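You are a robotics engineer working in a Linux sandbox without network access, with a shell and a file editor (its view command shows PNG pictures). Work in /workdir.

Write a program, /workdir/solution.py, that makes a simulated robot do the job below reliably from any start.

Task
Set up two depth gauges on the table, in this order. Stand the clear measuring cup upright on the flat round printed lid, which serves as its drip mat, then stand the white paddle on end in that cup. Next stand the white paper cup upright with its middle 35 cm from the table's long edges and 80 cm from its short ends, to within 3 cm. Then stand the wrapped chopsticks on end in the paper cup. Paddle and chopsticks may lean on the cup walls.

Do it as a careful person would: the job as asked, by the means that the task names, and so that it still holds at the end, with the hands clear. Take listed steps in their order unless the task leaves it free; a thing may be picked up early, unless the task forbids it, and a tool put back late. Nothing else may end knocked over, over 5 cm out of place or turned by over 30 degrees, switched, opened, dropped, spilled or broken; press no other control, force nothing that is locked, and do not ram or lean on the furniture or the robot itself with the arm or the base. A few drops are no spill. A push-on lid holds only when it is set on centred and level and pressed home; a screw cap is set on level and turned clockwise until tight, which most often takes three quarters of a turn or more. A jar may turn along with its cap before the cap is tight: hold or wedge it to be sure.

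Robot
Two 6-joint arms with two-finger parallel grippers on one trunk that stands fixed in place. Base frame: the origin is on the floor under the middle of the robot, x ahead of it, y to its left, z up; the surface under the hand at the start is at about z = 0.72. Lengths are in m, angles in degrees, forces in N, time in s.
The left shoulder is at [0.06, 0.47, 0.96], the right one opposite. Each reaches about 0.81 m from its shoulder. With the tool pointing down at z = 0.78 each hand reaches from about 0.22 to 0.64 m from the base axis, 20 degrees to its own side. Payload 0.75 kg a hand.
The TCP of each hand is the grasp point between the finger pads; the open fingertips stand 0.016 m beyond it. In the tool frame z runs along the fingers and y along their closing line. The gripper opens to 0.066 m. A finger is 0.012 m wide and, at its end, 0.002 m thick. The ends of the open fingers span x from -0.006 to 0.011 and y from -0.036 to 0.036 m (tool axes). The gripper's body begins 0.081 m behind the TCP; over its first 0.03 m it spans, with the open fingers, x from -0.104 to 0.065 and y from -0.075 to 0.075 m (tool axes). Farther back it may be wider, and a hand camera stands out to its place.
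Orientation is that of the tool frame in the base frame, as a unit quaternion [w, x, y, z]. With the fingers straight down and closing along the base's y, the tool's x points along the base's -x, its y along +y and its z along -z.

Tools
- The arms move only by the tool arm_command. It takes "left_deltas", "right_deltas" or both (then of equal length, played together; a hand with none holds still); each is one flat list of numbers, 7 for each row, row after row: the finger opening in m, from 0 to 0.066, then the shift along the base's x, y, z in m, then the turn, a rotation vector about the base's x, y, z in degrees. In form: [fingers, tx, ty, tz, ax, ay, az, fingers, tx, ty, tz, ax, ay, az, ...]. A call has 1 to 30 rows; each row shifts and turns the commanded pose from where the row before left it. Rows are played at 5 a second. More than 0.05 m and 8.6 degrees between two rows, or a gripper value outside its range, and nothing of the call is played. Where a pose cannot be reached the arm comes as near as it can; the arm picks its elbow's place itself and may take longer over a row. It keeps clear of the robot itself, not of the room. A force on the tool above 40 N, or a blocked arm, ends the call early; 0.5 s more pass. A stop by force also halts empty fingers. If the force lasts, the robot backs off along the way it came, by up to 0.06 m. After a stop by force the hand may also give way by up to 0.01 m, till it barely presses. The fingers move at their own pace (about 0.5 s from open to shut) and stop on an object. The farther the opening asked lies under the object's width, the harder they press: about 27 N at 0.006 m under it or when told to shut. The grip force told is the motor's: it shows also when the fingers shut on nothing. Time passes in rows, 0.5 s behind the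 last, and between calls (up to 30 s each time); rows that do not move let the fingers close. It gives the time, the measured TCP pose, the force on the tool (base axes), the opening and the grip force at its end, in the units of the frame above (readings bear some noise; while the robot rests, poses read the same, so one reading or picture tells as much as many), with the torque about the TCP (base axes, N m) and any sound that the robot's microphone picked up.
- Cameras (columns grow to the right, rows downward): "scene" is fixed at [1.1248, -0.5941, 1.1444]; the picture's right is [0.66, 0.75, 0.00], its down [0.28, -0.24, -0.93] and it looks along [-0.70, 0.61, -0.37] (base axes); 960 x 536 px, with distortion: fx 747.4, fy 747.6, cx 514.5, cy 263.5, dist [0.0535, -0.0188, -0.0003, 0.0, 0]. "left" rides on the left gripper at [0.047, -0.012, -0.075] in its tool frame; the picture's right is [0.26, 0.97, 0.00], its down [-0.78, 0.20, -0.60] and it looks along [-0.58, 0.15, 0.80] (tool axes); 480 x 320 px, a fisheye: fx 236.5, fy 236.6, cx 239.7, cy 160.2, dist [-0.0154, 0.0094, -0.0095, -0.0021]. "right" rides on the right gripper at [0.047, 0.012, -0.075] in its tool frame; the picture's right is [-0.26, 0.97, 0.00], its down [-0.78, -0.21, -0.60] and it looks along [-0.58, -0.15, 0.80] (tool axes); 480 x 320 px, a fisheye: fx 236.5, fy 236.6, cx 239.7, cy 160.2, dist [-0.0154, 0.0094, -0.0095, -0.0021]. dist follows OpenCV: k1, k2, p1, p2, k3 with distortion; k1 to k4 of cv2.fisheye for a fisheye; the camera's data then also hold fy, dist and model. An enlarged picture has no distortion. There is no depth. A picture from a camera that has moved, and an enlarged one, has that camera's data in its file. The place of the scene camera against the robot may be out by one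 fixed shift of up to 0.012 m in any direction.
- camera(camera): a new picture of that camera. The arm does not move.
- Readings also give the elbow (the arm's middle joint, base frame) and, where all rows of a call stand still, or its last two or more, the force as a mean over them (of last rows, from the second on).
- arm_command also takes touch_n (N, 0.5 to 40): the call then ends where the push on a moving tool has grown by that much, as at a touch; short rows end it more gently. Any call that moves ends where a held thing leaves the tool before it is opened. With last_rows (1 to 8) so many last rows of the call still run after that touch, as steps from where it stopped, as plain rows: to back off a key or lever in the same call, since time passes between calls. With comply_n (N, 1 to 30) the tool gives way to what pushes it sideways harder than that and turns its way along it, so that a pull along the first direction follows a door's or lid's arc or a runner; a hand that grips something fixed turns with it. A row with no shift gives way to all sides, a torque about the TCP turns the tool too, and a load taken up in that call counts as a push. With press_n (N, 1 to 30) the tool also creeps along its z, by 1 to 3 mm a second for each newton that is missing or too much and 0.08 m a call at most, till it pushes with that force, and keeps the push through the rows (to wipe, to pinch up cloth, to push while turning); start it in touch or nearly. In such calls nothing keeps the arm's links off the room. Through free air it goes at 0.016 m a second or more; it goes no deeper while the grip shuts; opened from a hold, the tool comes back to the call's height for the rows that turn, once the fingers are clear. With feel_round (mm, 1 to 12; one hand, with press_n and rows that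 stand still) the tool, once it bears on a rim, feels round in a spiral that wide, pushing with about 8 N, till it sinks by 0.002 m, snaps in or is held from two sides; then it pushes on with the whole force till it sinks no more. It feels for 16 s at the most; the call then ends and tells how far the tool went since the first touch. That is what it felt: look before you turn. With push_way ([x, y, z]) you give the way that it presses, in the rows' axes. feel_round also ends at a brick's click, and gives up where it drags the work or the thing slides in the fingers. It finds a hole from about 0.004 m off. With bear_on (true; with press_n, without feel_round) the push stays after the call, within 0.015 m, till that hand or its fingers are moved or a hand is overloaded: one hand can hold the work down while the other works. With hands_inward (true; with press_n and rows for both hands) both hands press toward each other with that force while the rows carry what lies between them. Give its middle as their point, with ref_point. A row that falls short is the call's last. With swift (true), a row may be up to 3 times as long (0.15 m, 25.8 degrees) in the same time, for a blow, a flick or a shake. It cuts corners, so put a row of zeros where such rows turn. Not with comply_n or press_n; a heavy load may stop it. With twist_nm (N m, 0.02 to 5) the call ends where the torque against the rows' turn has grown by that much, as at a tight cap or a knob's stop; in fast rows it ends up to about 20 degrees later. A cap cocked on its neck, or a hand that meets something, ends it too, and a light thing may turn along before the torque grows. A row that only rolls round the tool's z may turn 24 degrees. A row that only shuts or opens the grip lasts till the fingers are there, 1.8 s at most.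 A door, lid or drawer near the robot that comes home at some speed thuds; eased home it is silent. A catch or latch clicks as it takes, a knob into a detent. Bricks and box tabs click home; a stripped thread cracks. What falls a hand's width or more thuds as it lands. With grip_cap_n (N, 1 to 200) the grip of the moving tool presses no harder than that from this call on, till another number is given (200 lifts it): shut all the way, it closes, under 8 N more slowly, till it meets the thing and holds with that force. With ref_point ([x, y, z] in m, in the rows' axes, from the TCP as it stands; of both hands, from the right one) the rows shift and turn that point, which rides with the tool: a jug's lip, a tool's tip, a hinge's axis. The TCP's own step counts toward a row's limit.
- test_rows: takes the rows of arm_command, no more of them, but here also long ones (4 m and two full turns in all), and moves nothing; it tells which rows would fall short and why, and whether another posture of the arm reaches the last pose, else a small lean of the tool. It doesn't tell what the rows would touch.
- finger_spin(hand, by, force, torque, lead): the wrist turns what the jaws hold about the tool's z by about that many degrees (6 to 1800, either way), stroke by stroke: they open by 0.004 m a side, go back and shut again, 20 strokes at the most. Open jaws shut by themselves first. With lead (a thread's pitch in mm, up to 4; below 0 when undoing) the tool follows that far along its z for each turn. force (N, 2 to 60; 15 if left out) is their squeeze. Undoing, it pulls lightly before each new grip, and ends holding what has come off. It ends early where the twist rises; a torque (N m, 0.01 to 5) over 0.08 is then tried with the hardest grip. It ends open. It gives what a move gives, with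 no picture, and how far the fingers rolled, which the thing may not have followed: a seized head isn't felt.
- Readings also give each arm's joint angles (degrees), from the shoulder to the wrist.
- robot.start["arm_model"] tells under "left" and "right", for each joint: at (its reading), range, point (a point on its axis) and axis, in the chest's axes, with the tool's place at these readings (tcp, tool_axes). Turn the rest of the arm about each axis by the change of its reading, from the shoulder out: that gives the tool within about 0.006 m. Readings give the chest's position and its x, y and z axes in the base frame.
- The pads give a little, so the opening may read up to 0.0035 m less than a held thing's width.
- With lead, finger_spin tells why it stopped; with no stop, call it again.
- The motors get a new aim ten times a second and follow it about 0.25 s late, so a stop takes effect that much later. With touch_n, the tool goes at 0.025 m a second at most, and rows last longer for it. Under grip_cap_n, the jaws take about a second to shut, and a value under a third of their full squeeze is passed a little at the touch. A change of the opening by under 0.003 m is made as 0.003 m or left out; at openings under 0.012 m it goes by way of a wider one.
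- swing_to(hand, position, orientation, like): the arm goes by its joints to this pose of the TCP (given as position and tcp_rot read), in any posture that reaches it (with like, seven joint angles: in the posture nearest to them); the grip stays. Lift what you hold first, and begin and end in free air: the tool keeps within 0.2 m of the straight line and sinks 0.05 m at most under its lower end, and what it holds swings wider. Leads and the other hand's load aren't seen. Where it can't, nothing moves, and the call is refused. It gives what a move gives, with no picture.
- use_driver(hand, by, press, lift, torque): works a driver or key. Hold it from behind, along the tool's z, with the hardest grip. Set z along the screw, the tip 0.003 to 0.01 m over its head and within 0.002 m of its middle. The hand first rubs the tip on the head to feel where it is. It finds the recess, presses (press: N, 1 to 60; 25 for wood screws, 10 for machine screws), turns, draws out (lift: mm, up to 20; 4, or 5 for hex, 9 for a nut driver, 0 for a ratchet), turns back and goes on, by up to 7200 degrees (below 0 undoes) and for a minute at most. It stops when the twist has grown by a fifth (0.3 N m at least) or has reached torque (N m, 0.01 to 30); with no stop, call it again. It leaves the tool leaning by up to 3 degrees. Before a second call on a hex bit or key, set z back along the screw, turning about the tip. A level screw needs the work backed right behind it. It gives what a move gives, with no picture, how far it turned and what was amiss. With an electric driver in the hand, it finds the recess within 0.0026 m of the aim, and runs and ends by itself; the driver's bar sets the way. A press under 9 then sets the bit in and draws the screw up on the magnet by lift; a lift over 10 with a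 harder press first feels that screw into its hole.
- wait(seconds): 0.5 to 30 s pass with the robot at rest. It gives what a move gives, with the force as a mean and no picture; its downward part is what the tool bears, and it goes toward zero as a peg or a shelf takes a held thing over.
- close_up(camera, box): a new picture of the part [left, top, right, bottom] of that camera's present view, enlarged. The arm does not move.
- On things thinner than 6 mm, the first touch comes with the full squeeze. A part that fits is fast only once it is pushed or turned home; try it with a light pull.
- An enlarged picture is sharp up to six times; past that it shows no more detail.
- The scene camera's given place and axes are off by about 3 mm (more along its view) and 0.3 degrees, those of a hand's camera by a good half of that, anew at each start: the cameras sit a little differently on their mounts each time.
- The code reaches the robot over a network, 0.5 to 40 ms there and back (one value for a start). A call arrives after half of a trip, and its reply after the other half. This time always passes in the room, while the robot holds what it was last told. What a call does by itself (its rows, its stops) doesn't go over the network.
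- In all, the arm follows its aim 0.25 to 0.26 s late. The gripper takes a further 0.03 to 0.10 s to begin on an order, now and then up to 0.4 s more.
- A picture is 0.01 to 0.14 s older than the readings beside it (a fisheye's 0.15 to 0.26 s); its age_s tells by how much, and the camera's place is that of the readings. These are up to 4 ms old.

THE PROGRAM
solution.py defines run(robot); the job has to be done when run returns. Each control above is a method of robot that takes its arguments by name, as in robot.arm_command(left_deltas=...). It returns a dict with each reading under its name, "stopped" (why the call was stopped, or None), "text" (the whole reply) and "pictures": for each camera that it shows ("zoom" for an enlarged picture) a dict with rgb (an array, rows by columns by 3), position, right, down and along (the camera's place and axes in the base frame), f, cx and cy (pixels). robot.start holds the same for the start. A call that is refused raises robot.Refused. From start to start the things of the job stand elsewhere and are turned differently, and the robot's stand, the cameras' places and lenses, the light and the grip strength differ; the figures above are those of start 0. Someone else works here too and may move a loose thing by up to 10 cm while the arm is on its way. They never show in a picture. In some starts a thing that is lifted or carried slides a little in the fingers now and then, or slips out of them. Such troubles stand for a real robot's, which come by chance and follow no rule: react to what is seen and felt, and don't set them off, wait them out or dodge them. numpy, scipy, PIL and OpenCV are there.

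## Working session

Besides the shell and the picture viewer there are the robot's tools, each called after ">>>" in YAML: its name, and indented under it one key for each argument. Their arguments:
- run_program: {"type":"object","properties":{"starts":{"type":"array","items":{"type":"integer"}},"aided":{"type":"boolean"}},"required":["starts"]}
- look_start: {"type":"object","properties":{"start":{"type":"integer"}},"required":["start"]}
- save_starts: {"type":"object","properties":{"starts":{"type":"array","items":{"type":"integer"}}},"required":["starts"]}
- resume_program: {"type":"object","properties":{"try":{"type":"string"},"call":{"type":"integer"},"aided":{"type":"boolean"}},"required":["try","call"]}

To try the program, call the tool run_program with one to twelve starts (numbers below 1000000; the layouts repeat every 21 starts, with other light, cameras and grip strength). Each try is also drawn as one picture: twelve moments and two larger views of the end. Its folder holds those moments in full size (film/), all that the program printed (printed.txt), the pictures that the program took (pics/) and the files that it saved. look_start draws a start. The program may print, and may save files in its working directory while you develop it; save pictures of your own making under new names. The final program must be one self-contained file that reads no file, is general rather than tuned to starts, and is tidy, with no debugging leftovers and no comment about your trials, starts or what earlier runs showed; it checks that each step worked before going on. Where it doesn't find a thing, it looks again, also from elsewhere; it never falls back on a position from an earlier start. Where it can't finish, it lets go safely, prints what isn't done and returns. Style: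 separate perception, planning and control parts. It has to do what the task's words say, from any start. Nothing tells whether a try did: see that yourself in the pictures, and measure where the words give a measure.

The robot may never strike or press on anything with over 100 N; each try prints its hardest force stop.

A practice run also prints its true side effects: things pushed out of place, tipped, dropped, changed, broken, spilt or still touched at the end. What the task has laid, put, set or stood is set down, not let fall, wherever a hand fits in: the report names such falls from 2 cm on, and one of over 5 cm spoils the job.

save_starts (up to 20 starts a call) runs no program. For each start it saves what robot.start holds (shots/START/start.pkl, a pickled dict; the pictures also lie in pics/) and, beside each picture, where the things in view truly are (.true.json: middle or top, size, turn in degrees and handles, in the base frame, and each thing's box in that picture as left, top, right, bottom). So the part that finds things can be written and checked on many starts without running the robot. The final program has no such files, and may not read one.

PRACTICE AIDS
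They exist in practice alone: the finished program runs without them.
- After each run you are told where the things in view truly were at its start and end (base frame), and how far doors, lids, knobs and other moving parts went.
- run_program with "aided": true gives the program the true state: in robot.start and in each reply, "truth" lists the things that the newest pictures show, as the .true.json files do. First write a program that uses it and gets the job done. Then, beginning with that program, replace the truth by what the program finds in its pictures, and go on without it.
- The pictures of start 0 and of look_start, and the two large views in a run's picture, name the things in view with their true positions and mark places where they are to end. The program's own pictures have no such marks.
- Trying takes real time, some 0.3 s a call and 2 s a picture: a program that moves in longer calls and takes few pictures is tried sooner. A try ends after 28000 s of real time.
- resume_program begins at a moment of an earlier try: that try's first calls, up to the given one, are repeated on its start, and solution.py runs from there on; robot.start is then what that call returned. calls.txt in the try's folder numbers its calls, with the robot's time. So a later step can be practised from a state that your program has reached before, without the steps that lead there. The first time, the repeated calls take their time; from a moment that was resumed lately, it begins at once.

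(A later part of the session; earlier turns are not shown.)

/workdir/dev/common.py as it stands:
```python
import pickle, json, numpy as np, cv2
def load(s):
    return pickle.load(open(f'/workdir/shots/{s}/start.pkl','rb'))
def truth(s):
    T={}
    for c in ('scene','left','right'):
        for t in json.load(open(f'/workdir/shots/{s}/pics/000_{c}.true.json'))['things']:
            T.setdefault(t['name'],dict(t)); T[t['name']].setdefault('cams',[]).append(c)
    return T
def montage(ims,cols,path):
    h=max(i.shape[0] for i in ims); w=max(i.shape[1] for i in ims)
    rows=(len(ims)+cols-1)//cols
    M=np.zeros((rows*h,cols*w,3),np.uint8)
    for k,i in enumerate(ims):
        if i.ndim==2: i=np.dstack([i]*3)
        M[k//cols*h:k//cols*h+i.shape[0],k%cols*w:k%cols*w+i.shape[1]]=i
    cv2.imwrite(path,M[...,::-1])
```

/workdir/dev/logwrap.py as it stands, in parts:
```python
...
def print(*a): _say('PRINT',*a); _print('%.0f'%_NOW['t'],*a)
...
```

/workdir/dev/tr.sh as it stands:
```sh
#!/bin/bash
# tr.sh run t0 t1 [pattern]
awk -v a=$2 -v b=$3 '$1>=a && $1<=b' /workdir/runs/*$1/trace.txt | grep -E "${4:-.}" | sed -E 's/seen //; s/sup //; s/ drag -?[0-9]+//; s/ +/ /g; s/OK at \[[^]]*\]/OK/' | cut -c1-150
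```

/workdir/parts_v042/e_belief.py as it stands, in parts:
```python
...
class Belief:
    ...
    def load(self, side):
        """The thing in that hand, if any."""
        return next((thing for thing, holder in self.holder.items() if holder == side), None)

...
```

```bash
cd /workdir; dev/tr.sh 043_start503 145 200 "move|fingers|PLAN|TODO|paddle|PRINT|!!!" | head -50; cd dev; python3 - <<'E'
import pickle,numpy as np
log=pickle.load(open('../runs/043_start503/log.pkl','rb'))
for k in range(len(log)):
    r=log[k][2]
    if r.get('t') and 148<r['t']<172:
        t={x['name']:x for x in r.get('truth',[])}
        print(k,r.get('t'),[(n[:7],t[n]['centre'],t[n]['tilt']) for n in ('measuring cup','mixing paddle') if n in t], r.get('heard'))
E
```

```text
 149.1 #96 move r to [0.637 -0.321 1.049] q [-3 36 80 103 72 62] off [3.7 6.1 3.7] 3.6deg F [5 1 5] w 0.0168
 149.1 #97 fit90 rw paddle 0.71 0.87 sur 1 tint 1.00 [9 0 -0 0 -1 0] OK yaw 68 elev -67.2 err [1.6 3.4 -2.7] tilt 112.7/113
 149.1 #98 fit92 sw paddle 1.00 0.89 sur 1 tint 1.00 [-5 -1 2 0 0 -0] OK yaw 69 elev -66.4 err [0.5 2.6 -1.0] tilt 113.6/113
 152.7 #99 move r to [0.635 -0.321 1.016] q [-4 39 82 105 75 56] off [0.3 1.8 3.6] 0.2deg F [4 0 5] w 0.0168
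 154.0 #100 move r to [0.635 -0.321 1.016] q [-4 40 81 105 76 56] off [0.6 -1.3 0.1] 0.3deg F [-17 3 3] w 0.0168
 154.0 #101 fit96 rw paddle 0.75 0.89 sur 0 tint 1.00 [2 0 -1 -0 -0 0] OK yaw 68 elev -64.9 err [1.8 5.1 -0.3] tilt 115.1/115
 154.0 #103 fit99 sw paddle 0.99 0.97 sur 1 tint 1.00 [-3 -1 17 0 -10 -1] LOOSE OK yaw 72 elev -75.2 err [-5.9 -10.0 -5.0] tilt 104.8/115
 159.0 #104 move r to [0.636 -0.319 0.916] q [-3 57 79 115 87 39] off [-2.2 -0.5 -0.4] 0.2deg F [-19 1 8] w 0.0168
 160.3 #105 move r to [0.636 -0.319 0.912] q [-3 58 77 115 87 40] off [0.1 0.1 -0.0] 0.6deg F [-11 -0 5] w 0.0168
 161.6 #106 move r to [0.636 -0.319 0.909] q [-3 58 77 115 87 39] off [0.3 0.4 0.9] 0.9deg F [-8 0 6] w 0.0168
 162.9 #107 move r to [0.636 -0.319 0.907] q [-3 58 77 115 87 40] off [1.0 -0.0 -0.5] 0.6deg F [-7 0 5] w 0.0168
 166.9 #113 fingers r 0.044 -> 0.0438 0.1
 170.3 #114 move r to [0.637 -0.319 1.027] q [-3 44 80 114 81 52] off [4.1 0.4 -7.3] 0.9deg F [9 -1 -8] w 0.0438
 171.6 #115 fingers r 0.066 -> 0.066 0.1
 171.6 #116 fit110 rw paddle 0.16 0.67 sur 5 tint 0.92 [-1 -2 -5 -25 -9 1]
 171.6 #117 fit111 rz paddle 0.14 0.78 sur 4 tint 0.83 [-1 2 -6 -0 -10 -2]
 171.6 #118 fit115 sw paddle 0.66 0.86 sur 5 tint 1.00 [16 4 -1 2 -1 -3] INCUP at [0.675 -0.254 0.825] yaw 78 elev -58.3 err [1.4 -0.5 1.1] tilt 121.7
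 171.6 #118 TODO ['measuring cup', 'paper cup', 'chopsticks']
 171.6 #118 PLAN right measuring cup -> lid hold [0.036 0.010 0.082] z [0.71 -0.02 -0.70] skew [-0 0 -0] cost 6.6 6.5s
 187.4 #120 move r to [0.681 -0.181 0.868] q [32 52 54 -36 43 45] off [-5.6 -0.7 4.7] 3.8deg F [5 3 5] w 0.0660
 190.4 #123 move r to [0.683 -0.177 0.843] q [32 55 55 -41 37 52] off [-1.5 -0.8 -1.3] 0.4deg F [-2 -0 5] w 0.0660
 193.7 #126 move r to [0.683 -0.177 0.808] q [32 58 54 -44 34 57] off [1.2 1.0 1.4] 0.8deg F [-5 -2 4] w 0.0278
 195.0 #127 move r to [0.683 -0.177 0.808] q [32 58 54 -43 34 55] off [-0.1 -0.7 -0.8] 0.4deg F [5 4 3] w 0.0278
 196.3 #128 fingers r 0 -> 0.0076 31.3
 198.5 #129 move r to [0.683 -0.178 0.842] q [32 56 54 -39 37 50] off [-1.1 -1.7 -11.7] 1.0deg F [8 6 -10] w 0.0076
 200.0 #130 move r to [0.683 -0.178 0.842] q [32 55 54 -39 37 51] off [1.6 -0.7 -0.2] 0.6deg F [20 12 -9] w 0.0076
96 149.1 [('measuri', [0.668, -0.243, 0.77], 0), ('mixing ', [0.66, -0.272, 0.975], 113)] None
99 152.7 [('measuri', [0.668, -0.243, 0.77], 0), ('mixing ', [0.655, -0.273, 0.942], 115)] None
100 154.0 [('measuri', [0.668, -0.243, 0.77], 0), ('mixing ', [0.655, -0.276, 0.938], 115)] None
104 159.0 [('measuri', [0.675, -0.23, 0.77], 0), ('mixing ', [0.659, -0.264, 0.847], 125)] None
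105 160.3 [('measuri', [0.676, -0.227, 0.77], 0), ('mixing ', [0.661, -0.263, 0.845], 125)] None
106 161.6 [('measuri', [0.68, -0.226, 0.77], 0), ('mixing ', [0.663, -0.263, 0.842], 125)] None
107 162.9 [('measuri', [0.68, -0.226, 0.77], 0), ('mixing ', [0.663, -0.263, 0.839], 125)] None
108 163.8 [('measuri', [0.68, -0.226, 0.77], 0), ('mixing ', [0.663, -0.263, 0.839], 125)] None
113 166.9 [('measuri', [0.684, -0.219, 0.77], 0), ('mixing ', [0.674, -0.254, 0.824], 122)] None
114 170.3 [('measuri', [0.684, -0.219, 0.77], 0), ('mixing ', [0.674, -0.254, 0.824], 122)] None
115 171.6 [('measuri', [0.684, -0.219, 0.77], 0), ('mixing ', [0.674, -0.254, 0.824], 122)] None
```

```bash
cd /workdir; cat parts/f_eyes.py; dev/tr.sh 043_start503 149 155 "fit"; sed -n '/def loosen/,/def lean/p' parts/e_belief.py
```

```text
# ======================================================================================
# Perception: looking
# ======================================================================================

class Sight(IntEnum):
    """What a picture says of a thing at its believed place; a higher value overrules."""
    HIDDEN, ABSENT, SEEN = range(3)


class Eyes:
    """Takes pictures and keeps the belief in line with them."""
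    COARSEST = 400      # pixels a metre that it takes to tell whether a thing has moved
    FINEST = 1400       # pixels a metre; the outlines are no truer than that
    SUPPORT = 0.6       # the least that a fit needs; one that is unlikely needs more

    def __init__(self, robot, belief):
        self.robot, self.belief = robot, belief
        self.lenses = {name: Picture(name, robot.start["pictures"][name]) for name in CAMERAS}
        self.whites = {name: lens.table_colour() for name, lens in self.lenses.items()}
        self.mounts = {side: np.linalg.inv(belief.hand(side)) @ self.lenses[side].pose
                       for side in SIDES}
        self.supports = {}      # of each thing's latest accepted fit

    # -- pictures ----------------------------------------------------------------------

    def overview(self, camera):
        """A whole picture; one from a hand also tells where the table's edges are."""
        data = self.robot.camera(camera=camera)["pictures"][camera]
        picture = Picture(camera, data, self.whites[camera])
        if camera in SIDES:
            expected, spread, slopes = self.belief.expect(picture, TABLE)
            fit = Fit(picture, TABLE, expected, spread, guesses=2500)
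            if fit.seen > 0.1 and fit.support > 0.84 and fit.surprise < 25:
                self.belief.absorb(fit, slopes)
        else:
            self.belief.scene = picture
        return picture

    def close_up(self, camera, thing, pose):
        """An enlarged picture of a thing at a pose, or None if that is out of view."""
        lens = self.lenses[camera]
        eye = lens.pose if camera == "scene" else self.belief.hand(camera) @ self.mounts[camera]
        points = moved(np.linalg.inv(eye) @ pose, thing.body)
        pixels, distance = lens.project(points), length(points).mean()
        inside = lens.cells(pixels)[1]
        if inside.mean() < 0.4:
            return None
        margin = 0.035 * lens.focal / distance
        box = [pixels[inside].min(0) - margin, pixels[inside].max(0) + margin]
        box = np.clip(box, 0, lens.size).astype(int).ravel().tolist()
        zoom = self.robot.close_up(camera=camera, box=box)["pictures"]["zoom"]
        return Picture(camera, zoom, self.whites[camera], self.FINEST * distance)

    # -- things that are about where they are believed to be ---------------------------

    def look(self, things, cameras):
        """Measure things afresh with each camera, and give those that are hidden from all.
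        To a hand's camera, the other things serve as landmarks. It takes a better fit to
        contradict a camera that has just seen the thing."""
        belief, sights = self.belief, dict.fromkeys(things, Sight.HIDDEN)
        for camera in cameras:
            picture = self.overview(camera)
            for other in filter(belief.rests, THINGS):
                if camera in SIDES and other not in belief.doubted.union(things):
                    self.measure(picture, other, to_beat=1)
            for thing in things:
                to_beat = self.supports[thing] if sights[thing] == Sight.SEEN else 0
                sights[thing] = max(sights[thing], self.check(picture, thing, to_beat))
        belief.doubted.update(thing for thing in things if sights[thing] == Sight.ABSENT)
        return [thing for thing in things if sights[thing] == Sight.HIDDEN]

    def check(self, picture, thing, to_beat=0):
        """Measure a thing in a picture or, if that fails, in an enlarged one."""
        sight = self.measure(picture, thing, to_beat)
        if sight == Sight.SEEN:
            return sight
        closer = self.close_up(picture.camera, thing, self.belief.pose(thing))
        return self.measure(closer, thing, to_beat) if closer else sight

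    def measure(self, picture, thing, to_beat=0, leeway=1):
        """Fit a thing within leeway times its play of where it is believed to be.
        A fit by which it has moved needs clearly more support than to_beat."""
        belief = self.belief
        expected, spread, slopes = belief.expect(picture, thing)
        points = moved(expected, thing.body)
        in_view = picture.cells(picture.project(points))[1].mean()
        if in_view < 0.25 or picture.focal[0] / length(points).mean() < self.COARSEST:
            return Sight.HIDDEN
        fit = Fit(picture, thing, expected, spread + leeway ** 2 * belief.play(thing),
                  self._covered(picture, thing, expected), guesses=1000 * leeway ** 2)
        has_moved = fit.surprise_under(spread) > 20
        needed = self.SUPPORT + 0.01 * fit.surprise
        if has_moved:
            needed = max(needed + 0.04 + 0.03 * leeway, to_beat + 0.02)
        if fit.seen < 0.3 or fit.support < needed:
            return Sight.ABSENT if fit.seen > 0.4 else Sight.HIDDEN
        if belief.holder[thing] in CUPS:
            belief.lean(thing, belief.holder[thing], belief.camera(picture) @ fit.pose)
        else:
            belief.loosen(thing, has_moved * leeway * np.sqrt(1 + fit.surprise))
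            belief.absorb(fit, slopes)
        belief.doubted.discard(thing)
        self.supports[thing] = fit.support
        return Sight.SEEN

    def _covered(self, picture, thing, expected):
        """Where cups are in front of a thing, or round it."""
        view = np.linalg.inv(self.belief.camera(picture))
        covered = np.zeros(picture.rgb.shape[:2], np.uint8)
        for cup in filter(self.belief.knows, set(CUPS) - {thing}):
            points = moved(view, self.belief.points(cup))
            if length(points).min() < length(expected[:3, 3]) + 0.03 and points[:, Z].min() > 0:
                cv2.fillConvexPoly(covered, cv2.convexHull(np.int32(picture.project(points))), 1)
        return covered > 0

    # -- things that may be anywhere ---------------------------------------------------

    def search(self, things, camera):
        """Look for things all over the table and widely round their last place."""
        picture = self.overview(camera)
        for thing in things:
            known = self.belief.knows(thing)
            if known and self.check(picture, thing) == Sight.SEEN:
                continue
            if self.belief.holder.get(thing) not in SIDES and self._find_on_table(picture, thing):
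                continue
            if known:
                self._find_nearby(picture, thing)

    def _find_nearby(self, picture, thing):
        belief, holder = self.belief, self.belief.holder[thing]
        if holder not in CUPS:
            self.measure(picture, thing, leeway=3)
            return
        pose = belief.pose(thing)
        for angle in (30, -30, 60, -60, 90, -90, 120, -120, 150, -150, 180, 0):
            belief.lean(thing, holder, turn(Z, angle * DEG) @ pose)
            if self.measure(picture, thing) == Sight.SEEN:
                return

    def _find_on_table(self, picture, thing):
        belief, camera = self.belief, self.belief.camera(picture)
        poses = [belief.grounded(thing, pose)
                 for pose in scan_table(picture, camera, belief.pose(TABLE), thing)
                 if not self._is_another(camera, thing, pose)]
        slide, swivel = (0.007, 0) if thing.is_round else (0.015, 4)
        for pose in poses[:3]:
            closer = self.close_up(picture.camera, thing, pose) or picture
            expected = np.linalg.inv(belief.camera(closer)) @ pose
            fit = Fit(closer, thing, expected, scatter([slide, 0.007, 0.004], [1, 1, swivel]),
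                      self._covered(closer, thing, expected))
            if fit.seen > 0.6 and fit.support > self.SUPPORT and closer.tint(thing, fit.pose) > 0.3:
                belief.assume(thing, pose)
                belief.loosen(thing, leeway=5)
                belief.absorb(fit, belief.expect(closer, thing)[2])
                belief.doubted.discard(thing)
                return True
        return False

    def _is_another(self, camera, thing, pose):
        """Whether what looks like a thing at a pose is a like one that is already known:
        it is in the same place, or its top is on the same line of sight."""
        belief, view = self.belief, np.linalg.inv(camera)
        ray = unit((view @ pose @ shift(z=thing.height))[:3, 3])
        for other in set(THINGS) - belief.doubted:
            top = (view @ belief.pose(other) @ shift(z=other.height))[:3, 3]
            stacks = {other, thing} == {LID, MEASURING_CUP}
            clashes = not stacks and belief.distance(other, pose[:3, 3]) < 0.04
            if other.is_round == thing.is_round and (clashes or length(np.cross(ray, top)) < 0.015):
                return True
        return False


 149.1 #97 fit88 rw table 0.24 0.67 sur 0 tint 0.00 [-0 -2 -2 -0 0 -0]
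 149.1 #97 fit89 rw lid 0.40 0.88 sur 1 tint 0.33 [0 6 -2 0 0 0] OK err [0.7 4.4 1.4] tilt 0.0/0
 149.1 #97 fit90 rw paddle 0.71 0.87 sur 1 tint 1.00 [9 0 -0 0 -1 0] OK yaw 68 elev -67.2 err [1.6 3.4 -2.7] tilt 112.7/113
 149.1 #97 fit91 rw measur 0.73 0.87 sur 3 tint 1.00 [-6 -1 3 -0 0 0] OK err [0.4 1.6 0.9] tilt 0.0/0
 149.1 #98 fit92 sw paddle 1.00 0.89 sur 1 tint 1.00 [-5 -1 2 0 0 -0] OK yaw 69 elev -66.4 err [0.5 2.6 -1.0] tilt 113.6/113
 149.1 #98 fit93 sw measur 1.00 0.89 sur 0 tint 1.00 [2 0 -0 0 0 0] OK err [0.4 1.9 0.9] tilt 0.0/0
 154.0 #101 fit94 rw table 0.25 0.74 sur 1 tint 0.00 [-1 -1 -1 -0 -0 0]
 154.0 #101 fit95 rw lid 0.48 0.92 sur 0 tint 0.42 [-5 -1 -0 -0 0 -0] OK err [1.0 5.4 2.0] tilt 0.0/0
 154.0 #101 fit96 rw paddle 0.75 0.89 sur 0 tint 1.00 [2 0 -1 -0 -0 0] OK yaw 68 elev -64.9 err [1.8 5.1 -0.3] tilt 115.1/115
 154.0 #101 fit97 rw measur 0.68 0.61 sur 1 tint 1.00 [0 -0 1 -0 0 0]
 154.0 #102 fit98 rz measur 0.66 0.72 sur 4 tint 1.00 [2 -1 1 -0 -0 0] OK err [0.4 2.0 1.0] tilt 0.0/0
 154.0 #103 fit99 sw paddle 0.99 0.97 sur 1 tint 1.00 [-3 -1 17 0 -10 -1] LOOSE OK yaw 72 elev -75.2 err [-5.9 -10.0 -5.0] tilt 104.8/115
 154.0 #103 fit100 sw measur 1.00 0.80 sur 0 tint 1.00 [1 0 0 0 0 -0] OK err [0.4 2.1 1.0] tilt 0.0/0
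    def loosen(self, thing, leeway=1):
        """Allow for a thing having moved by so many times its play."""
        self.cov[self.at[thing], self.at[thing]] += leeway ** 2 * self.play(thing)

    def lean(self, stick, cup, pose):
```

```bash
cd /workdir; sed -n '/^class Fit/,$p' parts/d_picture.py; for r in 031 032 034 041 042 043; do grep -H -E "s[wz] (paddle|chopst).*LOOSE" runs/${r}_*/trace.txt | sed -E 's/runs.//; s/.trace.txt//; s/seen //; s/sup //; s/ +/ /g; s/OK at \[[^]]*\]/OK/' | cut -c1-170; done
```

```text
class Fit:
    """The best match of a thing's outline near an expected pose in the camera's frame.

    spread is the covariance of that pose's error, as a nudge. Afterwards: pose is the
    fitted pose, seen the share of the outline in view, support the share of that which
    lies on edges, and surprise the squared Mahalanobis distance from the expectation.
    information and pull are the edges' evidence on the nudge, in information form.
    """
    TOLERANCE = 2.0
    INDEPENDENT_EDGES = 14

    def __init__(self, picture, thing, expected, spread, covered=False, guesses=1000):
        self.picture, self.expected, self.hidden = picture, expected, picture.hidden | covered
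        self.index = picture.nearest_border if thing is TABLE else picture.nearest_edge
        self.outline = thing.outline(np.linalg.inv(expected)[:3, 3])
        self.prior = np.linalg.inv(spread + 1e-10 * np.eye(6))
        self.stretch = length(project_outline(picture, expected, *self.outline)[1]).mean()
        steps = np.random.default_rng(0).multivariate_normal(np.zeros(6), 1.7 * spread, guesses)
        steps[0] = 0
        pixels, _, _, gaps, visible = self._match(steps)
        strays = length(pixels - pixels[0])[visible > 0]
        tolerance = np.clip(np.median(strays) / 3 if strays.size else 0, 3, 14)
        steps = steps[np.argsort(-self._merit(steps, gaps, visible, tolerance))[:guesses // 50]]
        for width in np.geomspace(tolerance, self.TOLERANCE, 7):
            steps = self._improve(steps, width)[0]
        merit = self._merit(steps, *self._match(steps)[3:], self.TOLERANCE)
        step = steps[[np.argmax(merit)]]
        self.outline = thing.outline(np.linalg.inv(expected @ nudge(step[0]))[:3, 3])
        for _ in range(4):
            step, information, pull = self._improve(step, self.TOLERANCE)
        gaps, visible = self._match(step)[3:]
        self.step, self.information, self.pull = step[0], information[0], pull[0]
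        self.pose = expected @ nudge(self.step)
        self.seen = visible.mean()
        self.support = np.sum(visible * (gaps < self.TOLERANCE)) / max(visible.sum(), 1)
        self.surprise = self.step @ self.prior @ self.step

    def surprise_under(self, spread):
        """How much the edges disagree with the expected pose, given that it is this sure."""
        return self.step @ np.linalg.solve(np.eye(6) + self.information @ spread, self.pull)

    def _match(self, steps):
        return match_edges(self.picture, self.index, self.hidden, self.expected @ nudge(steps),
                           self.outline, self.stretch)

    def _merit(self, steps, gaps, visible, tolerance):
        agreement = visible * (np.exp(-(gaps / tolerance) ** 2) - 0.35)
        surprise = np.einsum("ki,ij,kj->k", steps, self.prior, steps)
        return agreement.sum(1) / max(visible.sum(1).max(), 1) - 0.003 * surprise

    def _improve(self, steps, width):
        """One robust Gauss-Newton round for each of the steps."""
        pixels, normals, offsets, gaps, visible = self._match(steps)
        poses = self.expected @ nudge((steps[:, None] + 1e-5 * np.eye(6)).reshape(-1, 6))
        places = moved(poses.reshape(-1, 6, 4, 4), self.outline[0])
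        slopes = np.einsum("kjnc,knc->knj", self.picture.project(places) - pixels[:, None],
                           normals) / 1e-5
        weights = visible * np.exp(-(gaps / width) ** 2)
        weights *= np.minimum(self.INDEPENDENT_EDGES / (weights.sum(1, keepdims=True) + 1e-9), 0.3)
        weights /= (width / 4) ** 2 + (0.0004 * self.picture.focal[0] / length(places[:, 0])) ** 2
        information = np.einsum("kni,kn,knj->kij", slopes, weights, slopes)
        pull = (np.einsum("kni,kn->ki", slopes, weights * offsets)
                + np.einsum("kij,kj->ki", information, steps))
        return np.linalg.solve(information + self.prior, pull[..., None])[..., 0], information, pull


def project_outline(picture, poses, points, tangents):
    pixels = picture.project(moved(poses, points))
    return pixels, picture.project(moved(poses, points + 1e-4 * tangents)) - pixels


def match_edges(picture, index, hidden, poses, outline, least_stretch=0):
    """Lay an outline on a picture at each pose. Gives its pixels and normals, the way to
    the nearest like edge along the normal, the distance to it, and how much of the
    outline each point shows: nothing if it is out of view, else 1 on average, or less
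    where the pose shrinks the outline under the least stretch."""
    pixels, along = project_outline(picture, poses, *outline)
    stretch = length(along) + 1e-12
    normals = along[..., ::-1] * [1, -1] / stretch[..., None]
    bins = np.round(heading(normals) * picture.BINS / np.pi).astype(int) % picture.BINS
    cells, inside = picture.cells(pixels)
    way = index[(bins, *cells)] - pixels
    shares = stretch / np.maximum(stretch.mean(-1, keepdims=True), least_stretch)
    visible = shares * (inside & ~hidden[cells])
    return pixels, normals, np.sum(way * normals, -1), length(way), visible


def scan_table(picture, camera, table, thing):
    """Search the whole table for a thing. Gives likely poses, the best first."""
    spans = [np.arange(0.05 - half, half - 0.05, 0.007) for half in TABLE.half_size]
    spots = moved(table, np.transpose(grid(*spans, 0)))
    view = np.linalg.inv(camera)
    middles = moved(view, spots + [0, 0, thing.height / 2])
    cells, inside = picture.cells(picture.project(middles))
    scale = picture.focal[0] / length(middles)
    clear = cv2.distanceTransform(np.uint8(~picture.edges[0]), cv2.DIST_L2, 3)[cells]
    busy = inside & ~picture.dark[cells] & (clear < (0.04 if thing.is_round else 0.008) * scale)
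    spots, scale = spots[busy], scale[busy, None]
    if not len(spots):
        return []
    if thing.is_round:
        toward = camera[:3, 3] - spots
        eye = np.array([np.median(length(toward[:, :2])), 0, toward[0, Z]])
        yaws = [heading(toward)]
    else:
        eye, yaws = np.array([0, 0, 1.0]), np.arange(0, 360, 6) * DEG
    outline = [part[::3] for part in thing.outline(eye)]
    poses = np.array([shift(*spots.T) @ turn(Z, yaw) for yaw in yaws])
    merits = []
    for batch in view @ poses:
        gaps, visible = match_edges(picture, picture.nearest_edge, picture.hidden,
                                    batch, outline)[3:]
        merits.append(np.mean(visible * (np.exp(-(gaps / (0.006 * scale)) ** 2) - 0.35), 1))
    order = np.argsort(-np.ravel(merits))[:3000]
    poses, merits = poses.reshape(-1, 4, 4)[order], np.ravel(merits)[order]
    poses = poses[np.argsort(-merits - 0.25 * picture.tint(thing, view @ poses))]
    spread = np.diag([0.006, 0.006, 0.003, 0, 0, 0 if thing.is_round else 3 * DEG]) ** 2
    found = []
    while len(poses) and len(found) < 5:
        fit = Fit(picture, thing, view @ poses[0], spread, guesses=200)
        score = fit.seen * (fit.support - 0.35) + 0.25 * picture.tint(thing, fit.pose)
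        found.append((score, camera @ fit.pose))
        apart = length(poses[:, :3, 3] - poses[0, :3, 3]) > 0.025
        poses = poses[apart | (poses[:, :3, X] @ poses[0, :3, X] < 0.9)]
    return [pose for score, pose in sorted(found, key=lambda item: -item[0]) if score > 0.15]


032_start123: 273.1 #108 fit90 sw paddle 0.98 0.78 sur 2 tint 1.00 [-4 2 -4 1 4 2] LOOSE OK yaw 91 elev -4.8 err [-0.8 -4.9 -3.9] tilt 5.0/0
034_start312: 153.3 #105 fit94 sw paddle 0.93 0.72 sur 2 tint 1.00 [7 -3 2 -0 -1 -2] LOOSE OK yaw -26 elev -71.0 err [0.1 0.3 -2.6] tilt 108.9/111
034_start312: 171.2 #119 fit109 sw chopst 0.98 0.77 sur 1 tint 0.83 [15 0 -0 0 0 -1] LOOSE OK yaw 163 elev 0.0 err [-13.5 4.4 0.4] tilt 0.0/0
034_start312: 211.6 #147 fit144 sz chopst 0.50 0.69 sur 1 tint 0.00 [-15 2 -0 0 0 -0] LOOSE OK yaw 163 elev 0.0 err [0.1 -2.2 0.2] tilt 0.0/0
034_start314: 105.4 #72 fit52 sw paddle 0.95 0.94 sur 18 tint 1.00 [12 42 1 0 -0 5] LOOSE OK yaw 21 elev 0.0 err [-0.1 -6.6 0.2] tilt 0.0/0
034_start314: 292.1 #192 fit181 sw chopst 0.94 0.86 sur 12 tint 1.00 [-30 -14 0 -0 -0 16] LOOSE OK yaw -102 elev 0.0 err [-0.4 -1.8 0.4] tilt 0.0/0
034_start314: 312.1 #208 fit194 sz chopst 0.96 0.91 sur 1 tint 1.00 [2 1 2 1 -1 1] LOOSE OK yaw -101 elev 0.0 err [-2.2 -6.1 1.2] tilt 0.9/0
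034_start315: 232.1 #157 fit150 sw chopst 0.92 0.86 sur 1 tint 0.83 [-3 2 -10 0 8 1] LOOSE OK yaw 165 elev 1.9 err [0.6 3.5 -0.4] tilt 2.0/2
034_start317: 253.6 #174 fit170 sw chopst 0.92 0.94 sur 4 tint 1.00 [-2 4 15 1 10 -2] LOOSE OK yaw 89 elev 65.5 err [1.4 1.9 -1.4] tilt 114.5/114
034_start320: 302.4 #194 fit199 sw chopst 1.00 0.92 sur 1 tint 1.00 [0 2 2 1 -0 1] LOOSE OK yaw -76 elev -64.1 err [1.8 0.9 -2.2] tilt 115.9/114
041_start11: 101.5 #63 fit55 sw paddle 0.54 0.75 sur 2 tint 0.58 [4 -4 11 -0 -7 -1] LOOSE OK yaw -67 elev 7.3 err [-0.0 -12.2 10.7] tilt 7.3/0
041_start11: 272.8 #168 fit175 sw chopst 0.57 0.86 sur 2 tint 0.00 [11 0 -4 -1 3 -0] LOOSE OK yaw -91 elev -60.9 err [1.5 -9.8 -7.8] tilt 119.1/115
041_start22: 262.2 #169 fit179 sw chopst 0.44 0.74 sur 6 tint 1.00 [-11 2 -25 0 17 2] LOOSE OK yaw -89 elev -48.6 err [-3.3 -16.0 21.2] tilt 131.4/113
041_start29: 167.0 #105 fit115 sw paddle 0.73 0.81 sur 1 tint 0.83 [-4 -1 0 0 -1 -0] LOOSE OK yaw 65 elev -71.0 err [0.8 1.9 2.4] tilt 109.0/110
041_start29: 268.9 #173 fit188 sw chopst 0.86 0.85 sur 2 tint 0.50 [-11 -0 0 1 -0 -0] LOOSE OK yaw 154 elev -64.1 err [4.6 -0.0 9.3] tilt 64.1/64
041_start39: 141.1 #90 fit68 sw paddle 0.81 0.76 sur 3 tint 0.92 [-9 -2 -1 -1 3 1] LOOSE OK yaw 91 elev -2.2 err [0.3 -13.9 -5.9] tilt 3.1/1
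041_start39: 300.6 #194 fit182 sw chopst 0.70 0.70 sur 3 tint 1.00 [-1 -1 7 -1 2 0] LOOSE OK yaw -56 elev 72.6 err [-2.1 -8.0 -3.0] tilt 72.9/65
041_start510: 88.2 #61 fit52 sw paddle 1.00 0.90 sur 1 tint 1.00 [9 -5 -0 0 -0 1] LOOSE OK yaw -131 elev 0.0 err [-1.6 0.5 -0.3] tilt 0.0/0
041_start510: 239.0 #151 fit143 sw chopst 1.00 0.83 sur 2 tint 1.00 [3 2 14 0 9 -1] LOOSE OK yaw -73 elev -1.3 err [-0.3 -0.9 0.2] tilt 1.3/2
041_start516: 190.3 #122 fit136 sw chopst 0.83 0.70 sur 1 tint 1.00 [-0 2 -0 -0 0 3] LOOSE OK yaw 76 elev 0.0 err [-2.3 -1.3 0.6] tilt 0.0/0
041_start519: 187.6 #125 fit115 sw chopst 1.00 0.69 sur 1 tint 1.00 [-1 3 -0 0 0 2] LOOSE OK yaw 87 elev 0.0 err [-3.2 5.5 -0.9] tilt 0.0/0
042_start11: 261.8 #168 fit177 sw chopst 0.54 0.89 sur 2 tint 0.00 [13 1 -5 -1 5 0] LOOSE OK yaw -86 elev -59.9 err [2.8 -12.4 -8.6] tilt 120.1/114
042_start39: 173.2 #119 fit113 sz paddle 0.96 0.91 sur 1 tint 1.00 [8 -0 -1 0 0 -0] LOOSE OK yaw -36 elev -68.5 err [-0.2 -1.2 -0.4] tilt 111.5/111
042_start500: 208.0 #125 fit109 sw paddle 0.94 0.95 sur 16 tint 1.00 [-15 26 -0 0 -0 17] LOOSE OK yaw 2 elev 0.0 err [-1.6 3.8 -0.3] tilt 0.0/0
042_start505: 142.1 #94 fit90 sw paddle 0.50 0.85 sur 7 tint 1.00 [8 55 0 0 -0 -1] LOOSE OK yaw -0 elev 0.0 err [2.0 6.1 -1.0] tilt 0.0/0
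042_start507: 102.3 #69 fit62 sw paddle 1.00 0.95 sur 24 tint 1.00 [-42 26 -0 0 -0 21] LOOSE OK yaw -80 elev 0.0 err [0.4 -4.7 -0.6] tilt 0.0/0
042_start507: 219.6 #141 fit137 sw paddle 1.00 0.92 sur 5 tint 1.00 [-7 -3 4 -1 -1 0] LOOSE OK yaw 41 elev -71.6 err [-0.8 -9.5 -2.4] tilt 108.3/109
042_start512: 155.6 #98 fit107 sw paddle 0.99 0.95 sur 1 tint 1.00 [-1 -1 8 1 -5 -1] LOOSE OK yaw 84 elev -76.3 err [-0.7 -1.7 -2.2] tilt 103.2/109
042_start512: 253.2 #163 fit181 sz chopst 0.94 0.90 sur 0 tint 0.75 [-2 1 -4 0 3 1] LOOSE OK yaw 115 elev -61.7 err [0.8 -0.8 -1.3] tilt 61.8/61
043_start11: 95.4 #63 fit54 sw paddle 0.53 0.77 sur 2 tint 0.92 [4 -4 7 0 -4 -1] LOOSE OK yaw -68 elev 6.0 err [-0.9 -11.1 6.5] tilt 6.1/1
043_start503: 154.0 #103 fit99 sw paddle 0.99 0.97 sur 1 tint 1.00 [-3 -1 17 0 -10 -1] LOOSE OK yaw 72 elev -75.2 err [-5.9 -10.0 -5.0] tilt 104.8/115
043_start507: 156.3 #102 fit98 sw paddle 1.00 0.97 sur 20 tint 1.00 [-8 34 0 0 -0 17] LOOSE OK yaw 87 elev 0.0 err [2.5 -4.6 -0.2] tilt 0.0/0
```

```bash
cd /workdir/dev; ls; nproc; cat vf.py | head -40; grep -l -i replay *.py; sed -n '/def play/,/def loosen/p' ../parts/e_belief.py
```

```text
a.png
an1.py
an2.py
an3.py
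an4.py
an5.py
an6.py
an7.py
an8.py
an9.py
b.png
bench.py
build.sh
common.py
deck.py
e1.py
e2.py
e3.py
ed.py
exp1.py
exp2.py
exp3.py
exp4.py
exp5.py
exp6.py
exp7.py
geo.py
health.py
hyp.py
jumps.py
kin.py
lag.py
lay.py
lib.py
logwrap.py
m0.png
m1.png
m2.png
m3.png
moves.py
o1.txt
o2.txt
replay.py
resume_shim.py
solution_021.py
solution_035.py
solution_036.py
solution_042.py
t_cal.py
t_far.py
t_ghost.py
t_lay.py
t_over.py
t_plan.py
t_refit.py
t_rest.py
t_rest2.py
t_rev.py
t_rock.py
t_scan.py
t_table.py
t_table2.py
t_tint.py
t_white.py
t_wood.py
tips.py
tr.sh
vb.py
vf.py
2
# view fits: vf.py run i j k ... ; red = expected, green = fitted; prefix e to show edges
from lib import *
import sys
BY={t.name:t for t in (TABLE,*THINGS)}
def open_run(run):
    d=glob.glob(f'/workdir/runs/{run}')[0]
    return pickle.load(open(d+'/log.pkl','rb')),pickle.load(open(d+'/fits.pkl','rb'))
_W={}
def white_of(log,c):
    k=(id(log),len(log),c)
    if k not in _W:
        d=dict(log[0][2]['pictures'][c]); d['rgb']=cv2.imdecode(d['rgb'],1); _W[k]=Picture(c,d).table_colour()
    return _W[k]
def pic_of(log,f):
    d=dict(list(log[f['n']][2]['pictures'].values())[0]); d['rgb']=cv2.imdecode(d['rgb'],1); return Picture(f['cam'],d,white_of(log,f['cam']),f['finest'])
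def fitsize(p,W=640,H=430): return min(W/p.size[0],H/p.size[1])
if __name__=='__main__':
    ims=[]
    for a in sys.argv[1:]:
        if 'start' in a: log,F=open_run(a); continue
        f=F[int(a.lstrip('er'))]; p=pic_of(log,f); th=BY[f['thing']]
        im=draw(p,[] if a[0] in 'er' else [(th,f['expected'],(255,0,0)),(th,f['pose'],(0,200,0))],fitsize(p),edges=a[0]=='e')
        cv2.putText(im,'%s %.2f %.2f'%(a,f['seen'],f['support']),(5,20),0,.6,(255,0,255),2); ims.append(im)
    montage(ims,3,'a.png')
replay.py
    def play(self, thing):
        """How a thing may shift unnoticed, as a covariance."""
        holder = self.holder[thing]
        if holder in CUPS:
            cup = np.linalg.inv(self.anchor[thing])
            return scatter([0.0015] * 3, [1.5, 1.5, 9], cup) + scatter([0.005, 0, 0], [12, 4, 0])
        if holder and thing.is_round:
            grasp = self.grasp(thing)
            return (scatter([0.004, 0.0007, 0.004], [1.5, 6, 1.5], grasp)
                    + scatter([0, 0, 0], [0, 0, 10], shift(*grasp[:3, 3])))
        if holder:
            return scatter([0.01, 0.0007, 0.003], [1, 10, 1.5], shift(self.grasp(thing)[X, 3]))
        if thing.is_round:
            return scatter([0.007, 0.007, 0.0003], [0, 0, 0])
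        return scatter([0.015, 0.007, 0.0003], [0, 0, 4])

    def distance(self, thing, point):
        """How far a point is from a thing's origin, seen from above."""
        return length(self.pose(thing)[:2, 3] - point[:2]) if self.knows(thing) else np.inf

    def cup_under(self, stick):
        foot = lowest(self.points(stick))
        return next((cup for cup in CUPS if self.distance(cup, foot) < cup.top), None)

    def grounded(self, thing, pose):
        """The pose set level on what is under it, the lid or the table."""
        on_lid = thing is not LID and self.distance(LID, pose[:3, 3]) < LID.radius
        return shift(*pose[:2, 3], TABLE_Z + on_lid * LID.height) @ turn(Z, heading(pose[:3, X]))

    def is_bare(self, points):
        """Whether the latest scene picture shows bare table at these points."""
        view = np.linalg.inv(self.camera(self.scene))
        cells, inside = self.scene.cells(self.scene.project(moved(view, points)))
        return inside & self.scene.top[cells]

    # -- changes -----------------------------------------------------------------------

    def note_readings(self, reply):
        for side in SIDES:
            joints = self.linkages[side].read(reply)
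            kept = np.exp(-length(joints - self.joints.get(side, joints)) / (40 * DEG))
            at = self.at[side, "rest"]
            self.mean[at] *= kept
            self.cov[at] *= kept
            self.cov[:, at] *= kept
            self.cov[at, at] += (1 - kept ** 2) * np.diag(self.ARM_ERRORS["rest"]) ** 2
            self.joints[side] = joints

    def assume(self, thing, pose, holder=None):
        """Forget all that is known of a thing and take it to be about at a pose."""
        at = self.at[thing]
        self.mean[at] = self.cov[at] = self.cov[:, at] = 0
        self.holder[thing], self.anchor[thing] = holder, np.linalg.inv(self._frame(holder)) @ pose
        self.loosen(thing)
        self.doubted.add(thing)

    def loosen(self, thing, leeway=1):
```

```bash
cd /workdir/dev; cat replay.py; cat lib.py | head -30; python3 vf.py 043_start503 99 e99 041_start22 179 041_start39 182 042_start11 177 042_start512 107
```

```text
# replay.py: exec a run's own solution on its log up to call N; gives G (globals) and J (job)
import pickle,glob,cv2,numpy as np,os,sys
class Done(BaseException): pass
def replay(run,N=10**9,src=None,hook=None):
    d=glob.glob(f'/workdir/runs/{run}')[0]; log=pickle.load(open(d+'/log.pkl','rb'))
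    def un(r):
        r=dict(r); r['pictures']={c:{**p,'rgb':cv2.imdecode(p['rgb'],1)} for c,p in r['pictures'].items()}; return r
    class R:
        class Refused(Exception): pass
        start=un(log[0][2]); i=0
        def __getattr__(s,n):
            def call(**kw):
                s.i+=1
                if s.i>=min(N+1,len(log)): raise Done
                assert log[s.i][0]==n,(s.i,n,log[s.i][0]); return un(log[s.i][2])
            return call
    G={}; src=src or (d+'/solution.py' if os.path.exists(d+'/solution.py') else '/workdir/solution.py')
    exec(compile(open(src).read(),src,'exec'),G)
    if hook: hook(G)
    try: G['_run'](G['_Rec'](R()))
    except Done: pass
    return G,G['_NOW']['job']
import glob,os
for _f in sorted(glob.glob('/workdir/parts/*.py')): exec(compile(open(_f).read(),_f,'exec'),globals())
from common import *
np.set_printoptions(precision=1,suppress=True,linewidth=220,sign=' ',floatmode='fixed')
NAMES={'measuring cup':MEASURING_CUP,'paper cup':PAPER_CUP,'moulded cup lid':LID,'mixing paddle':PADDLE,'wrapped chopsticks':CHOPSTICKS,'first drawing table':TABLE}
def true_poses(T):
    if isinstance(T,list): T={t['name']:t for t in T}
    out={}
    for n,t in T.items():
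        if n in NAMES:
            c=t.get('centre',t.get('top')); th=NAMES[n]
            out[th]=shift(c[0],c[1],t['foot_top_z'][0] if 'foot_top_z' in t else .72)@turn(Z,(0 if th is TABLE else t['yaw'])*DEG)
    return out
def draw(pic,items,scale=1,edges=True):
    im=np.uint8(pic.rgb).copy()
    if edges: im[pic.edges[0]]=(0,0,255)
    im=cv2.resize(im,None,fx=scale,fy=scale,interpolation=cv2.INTER_NEAREST if edges else cv2.INTER_LINEAR)
    for th,rel,col in items:
        px=pic.project(moved(rel,th.outline(np.linalg.inv(rel)[:3,3])[0]))
        for p in px:
            if np.abs(p).max()<5000: cv2.circle(im,tuple(int(round(v)) for v in (p+.5)*scale-.5),1,col,-1)
    return im
def read_q(L,r,side):
    w,x,y,z=r[side+'_tcp_rot']; T=shift(*r[side+'_position']); T[:3,:3]=Rotation.from_quat([x,y,z,w]).as_matrix()
    return L[side].solve(T)
MM=np.array([1000]*3+[1/DEG]*3)
```

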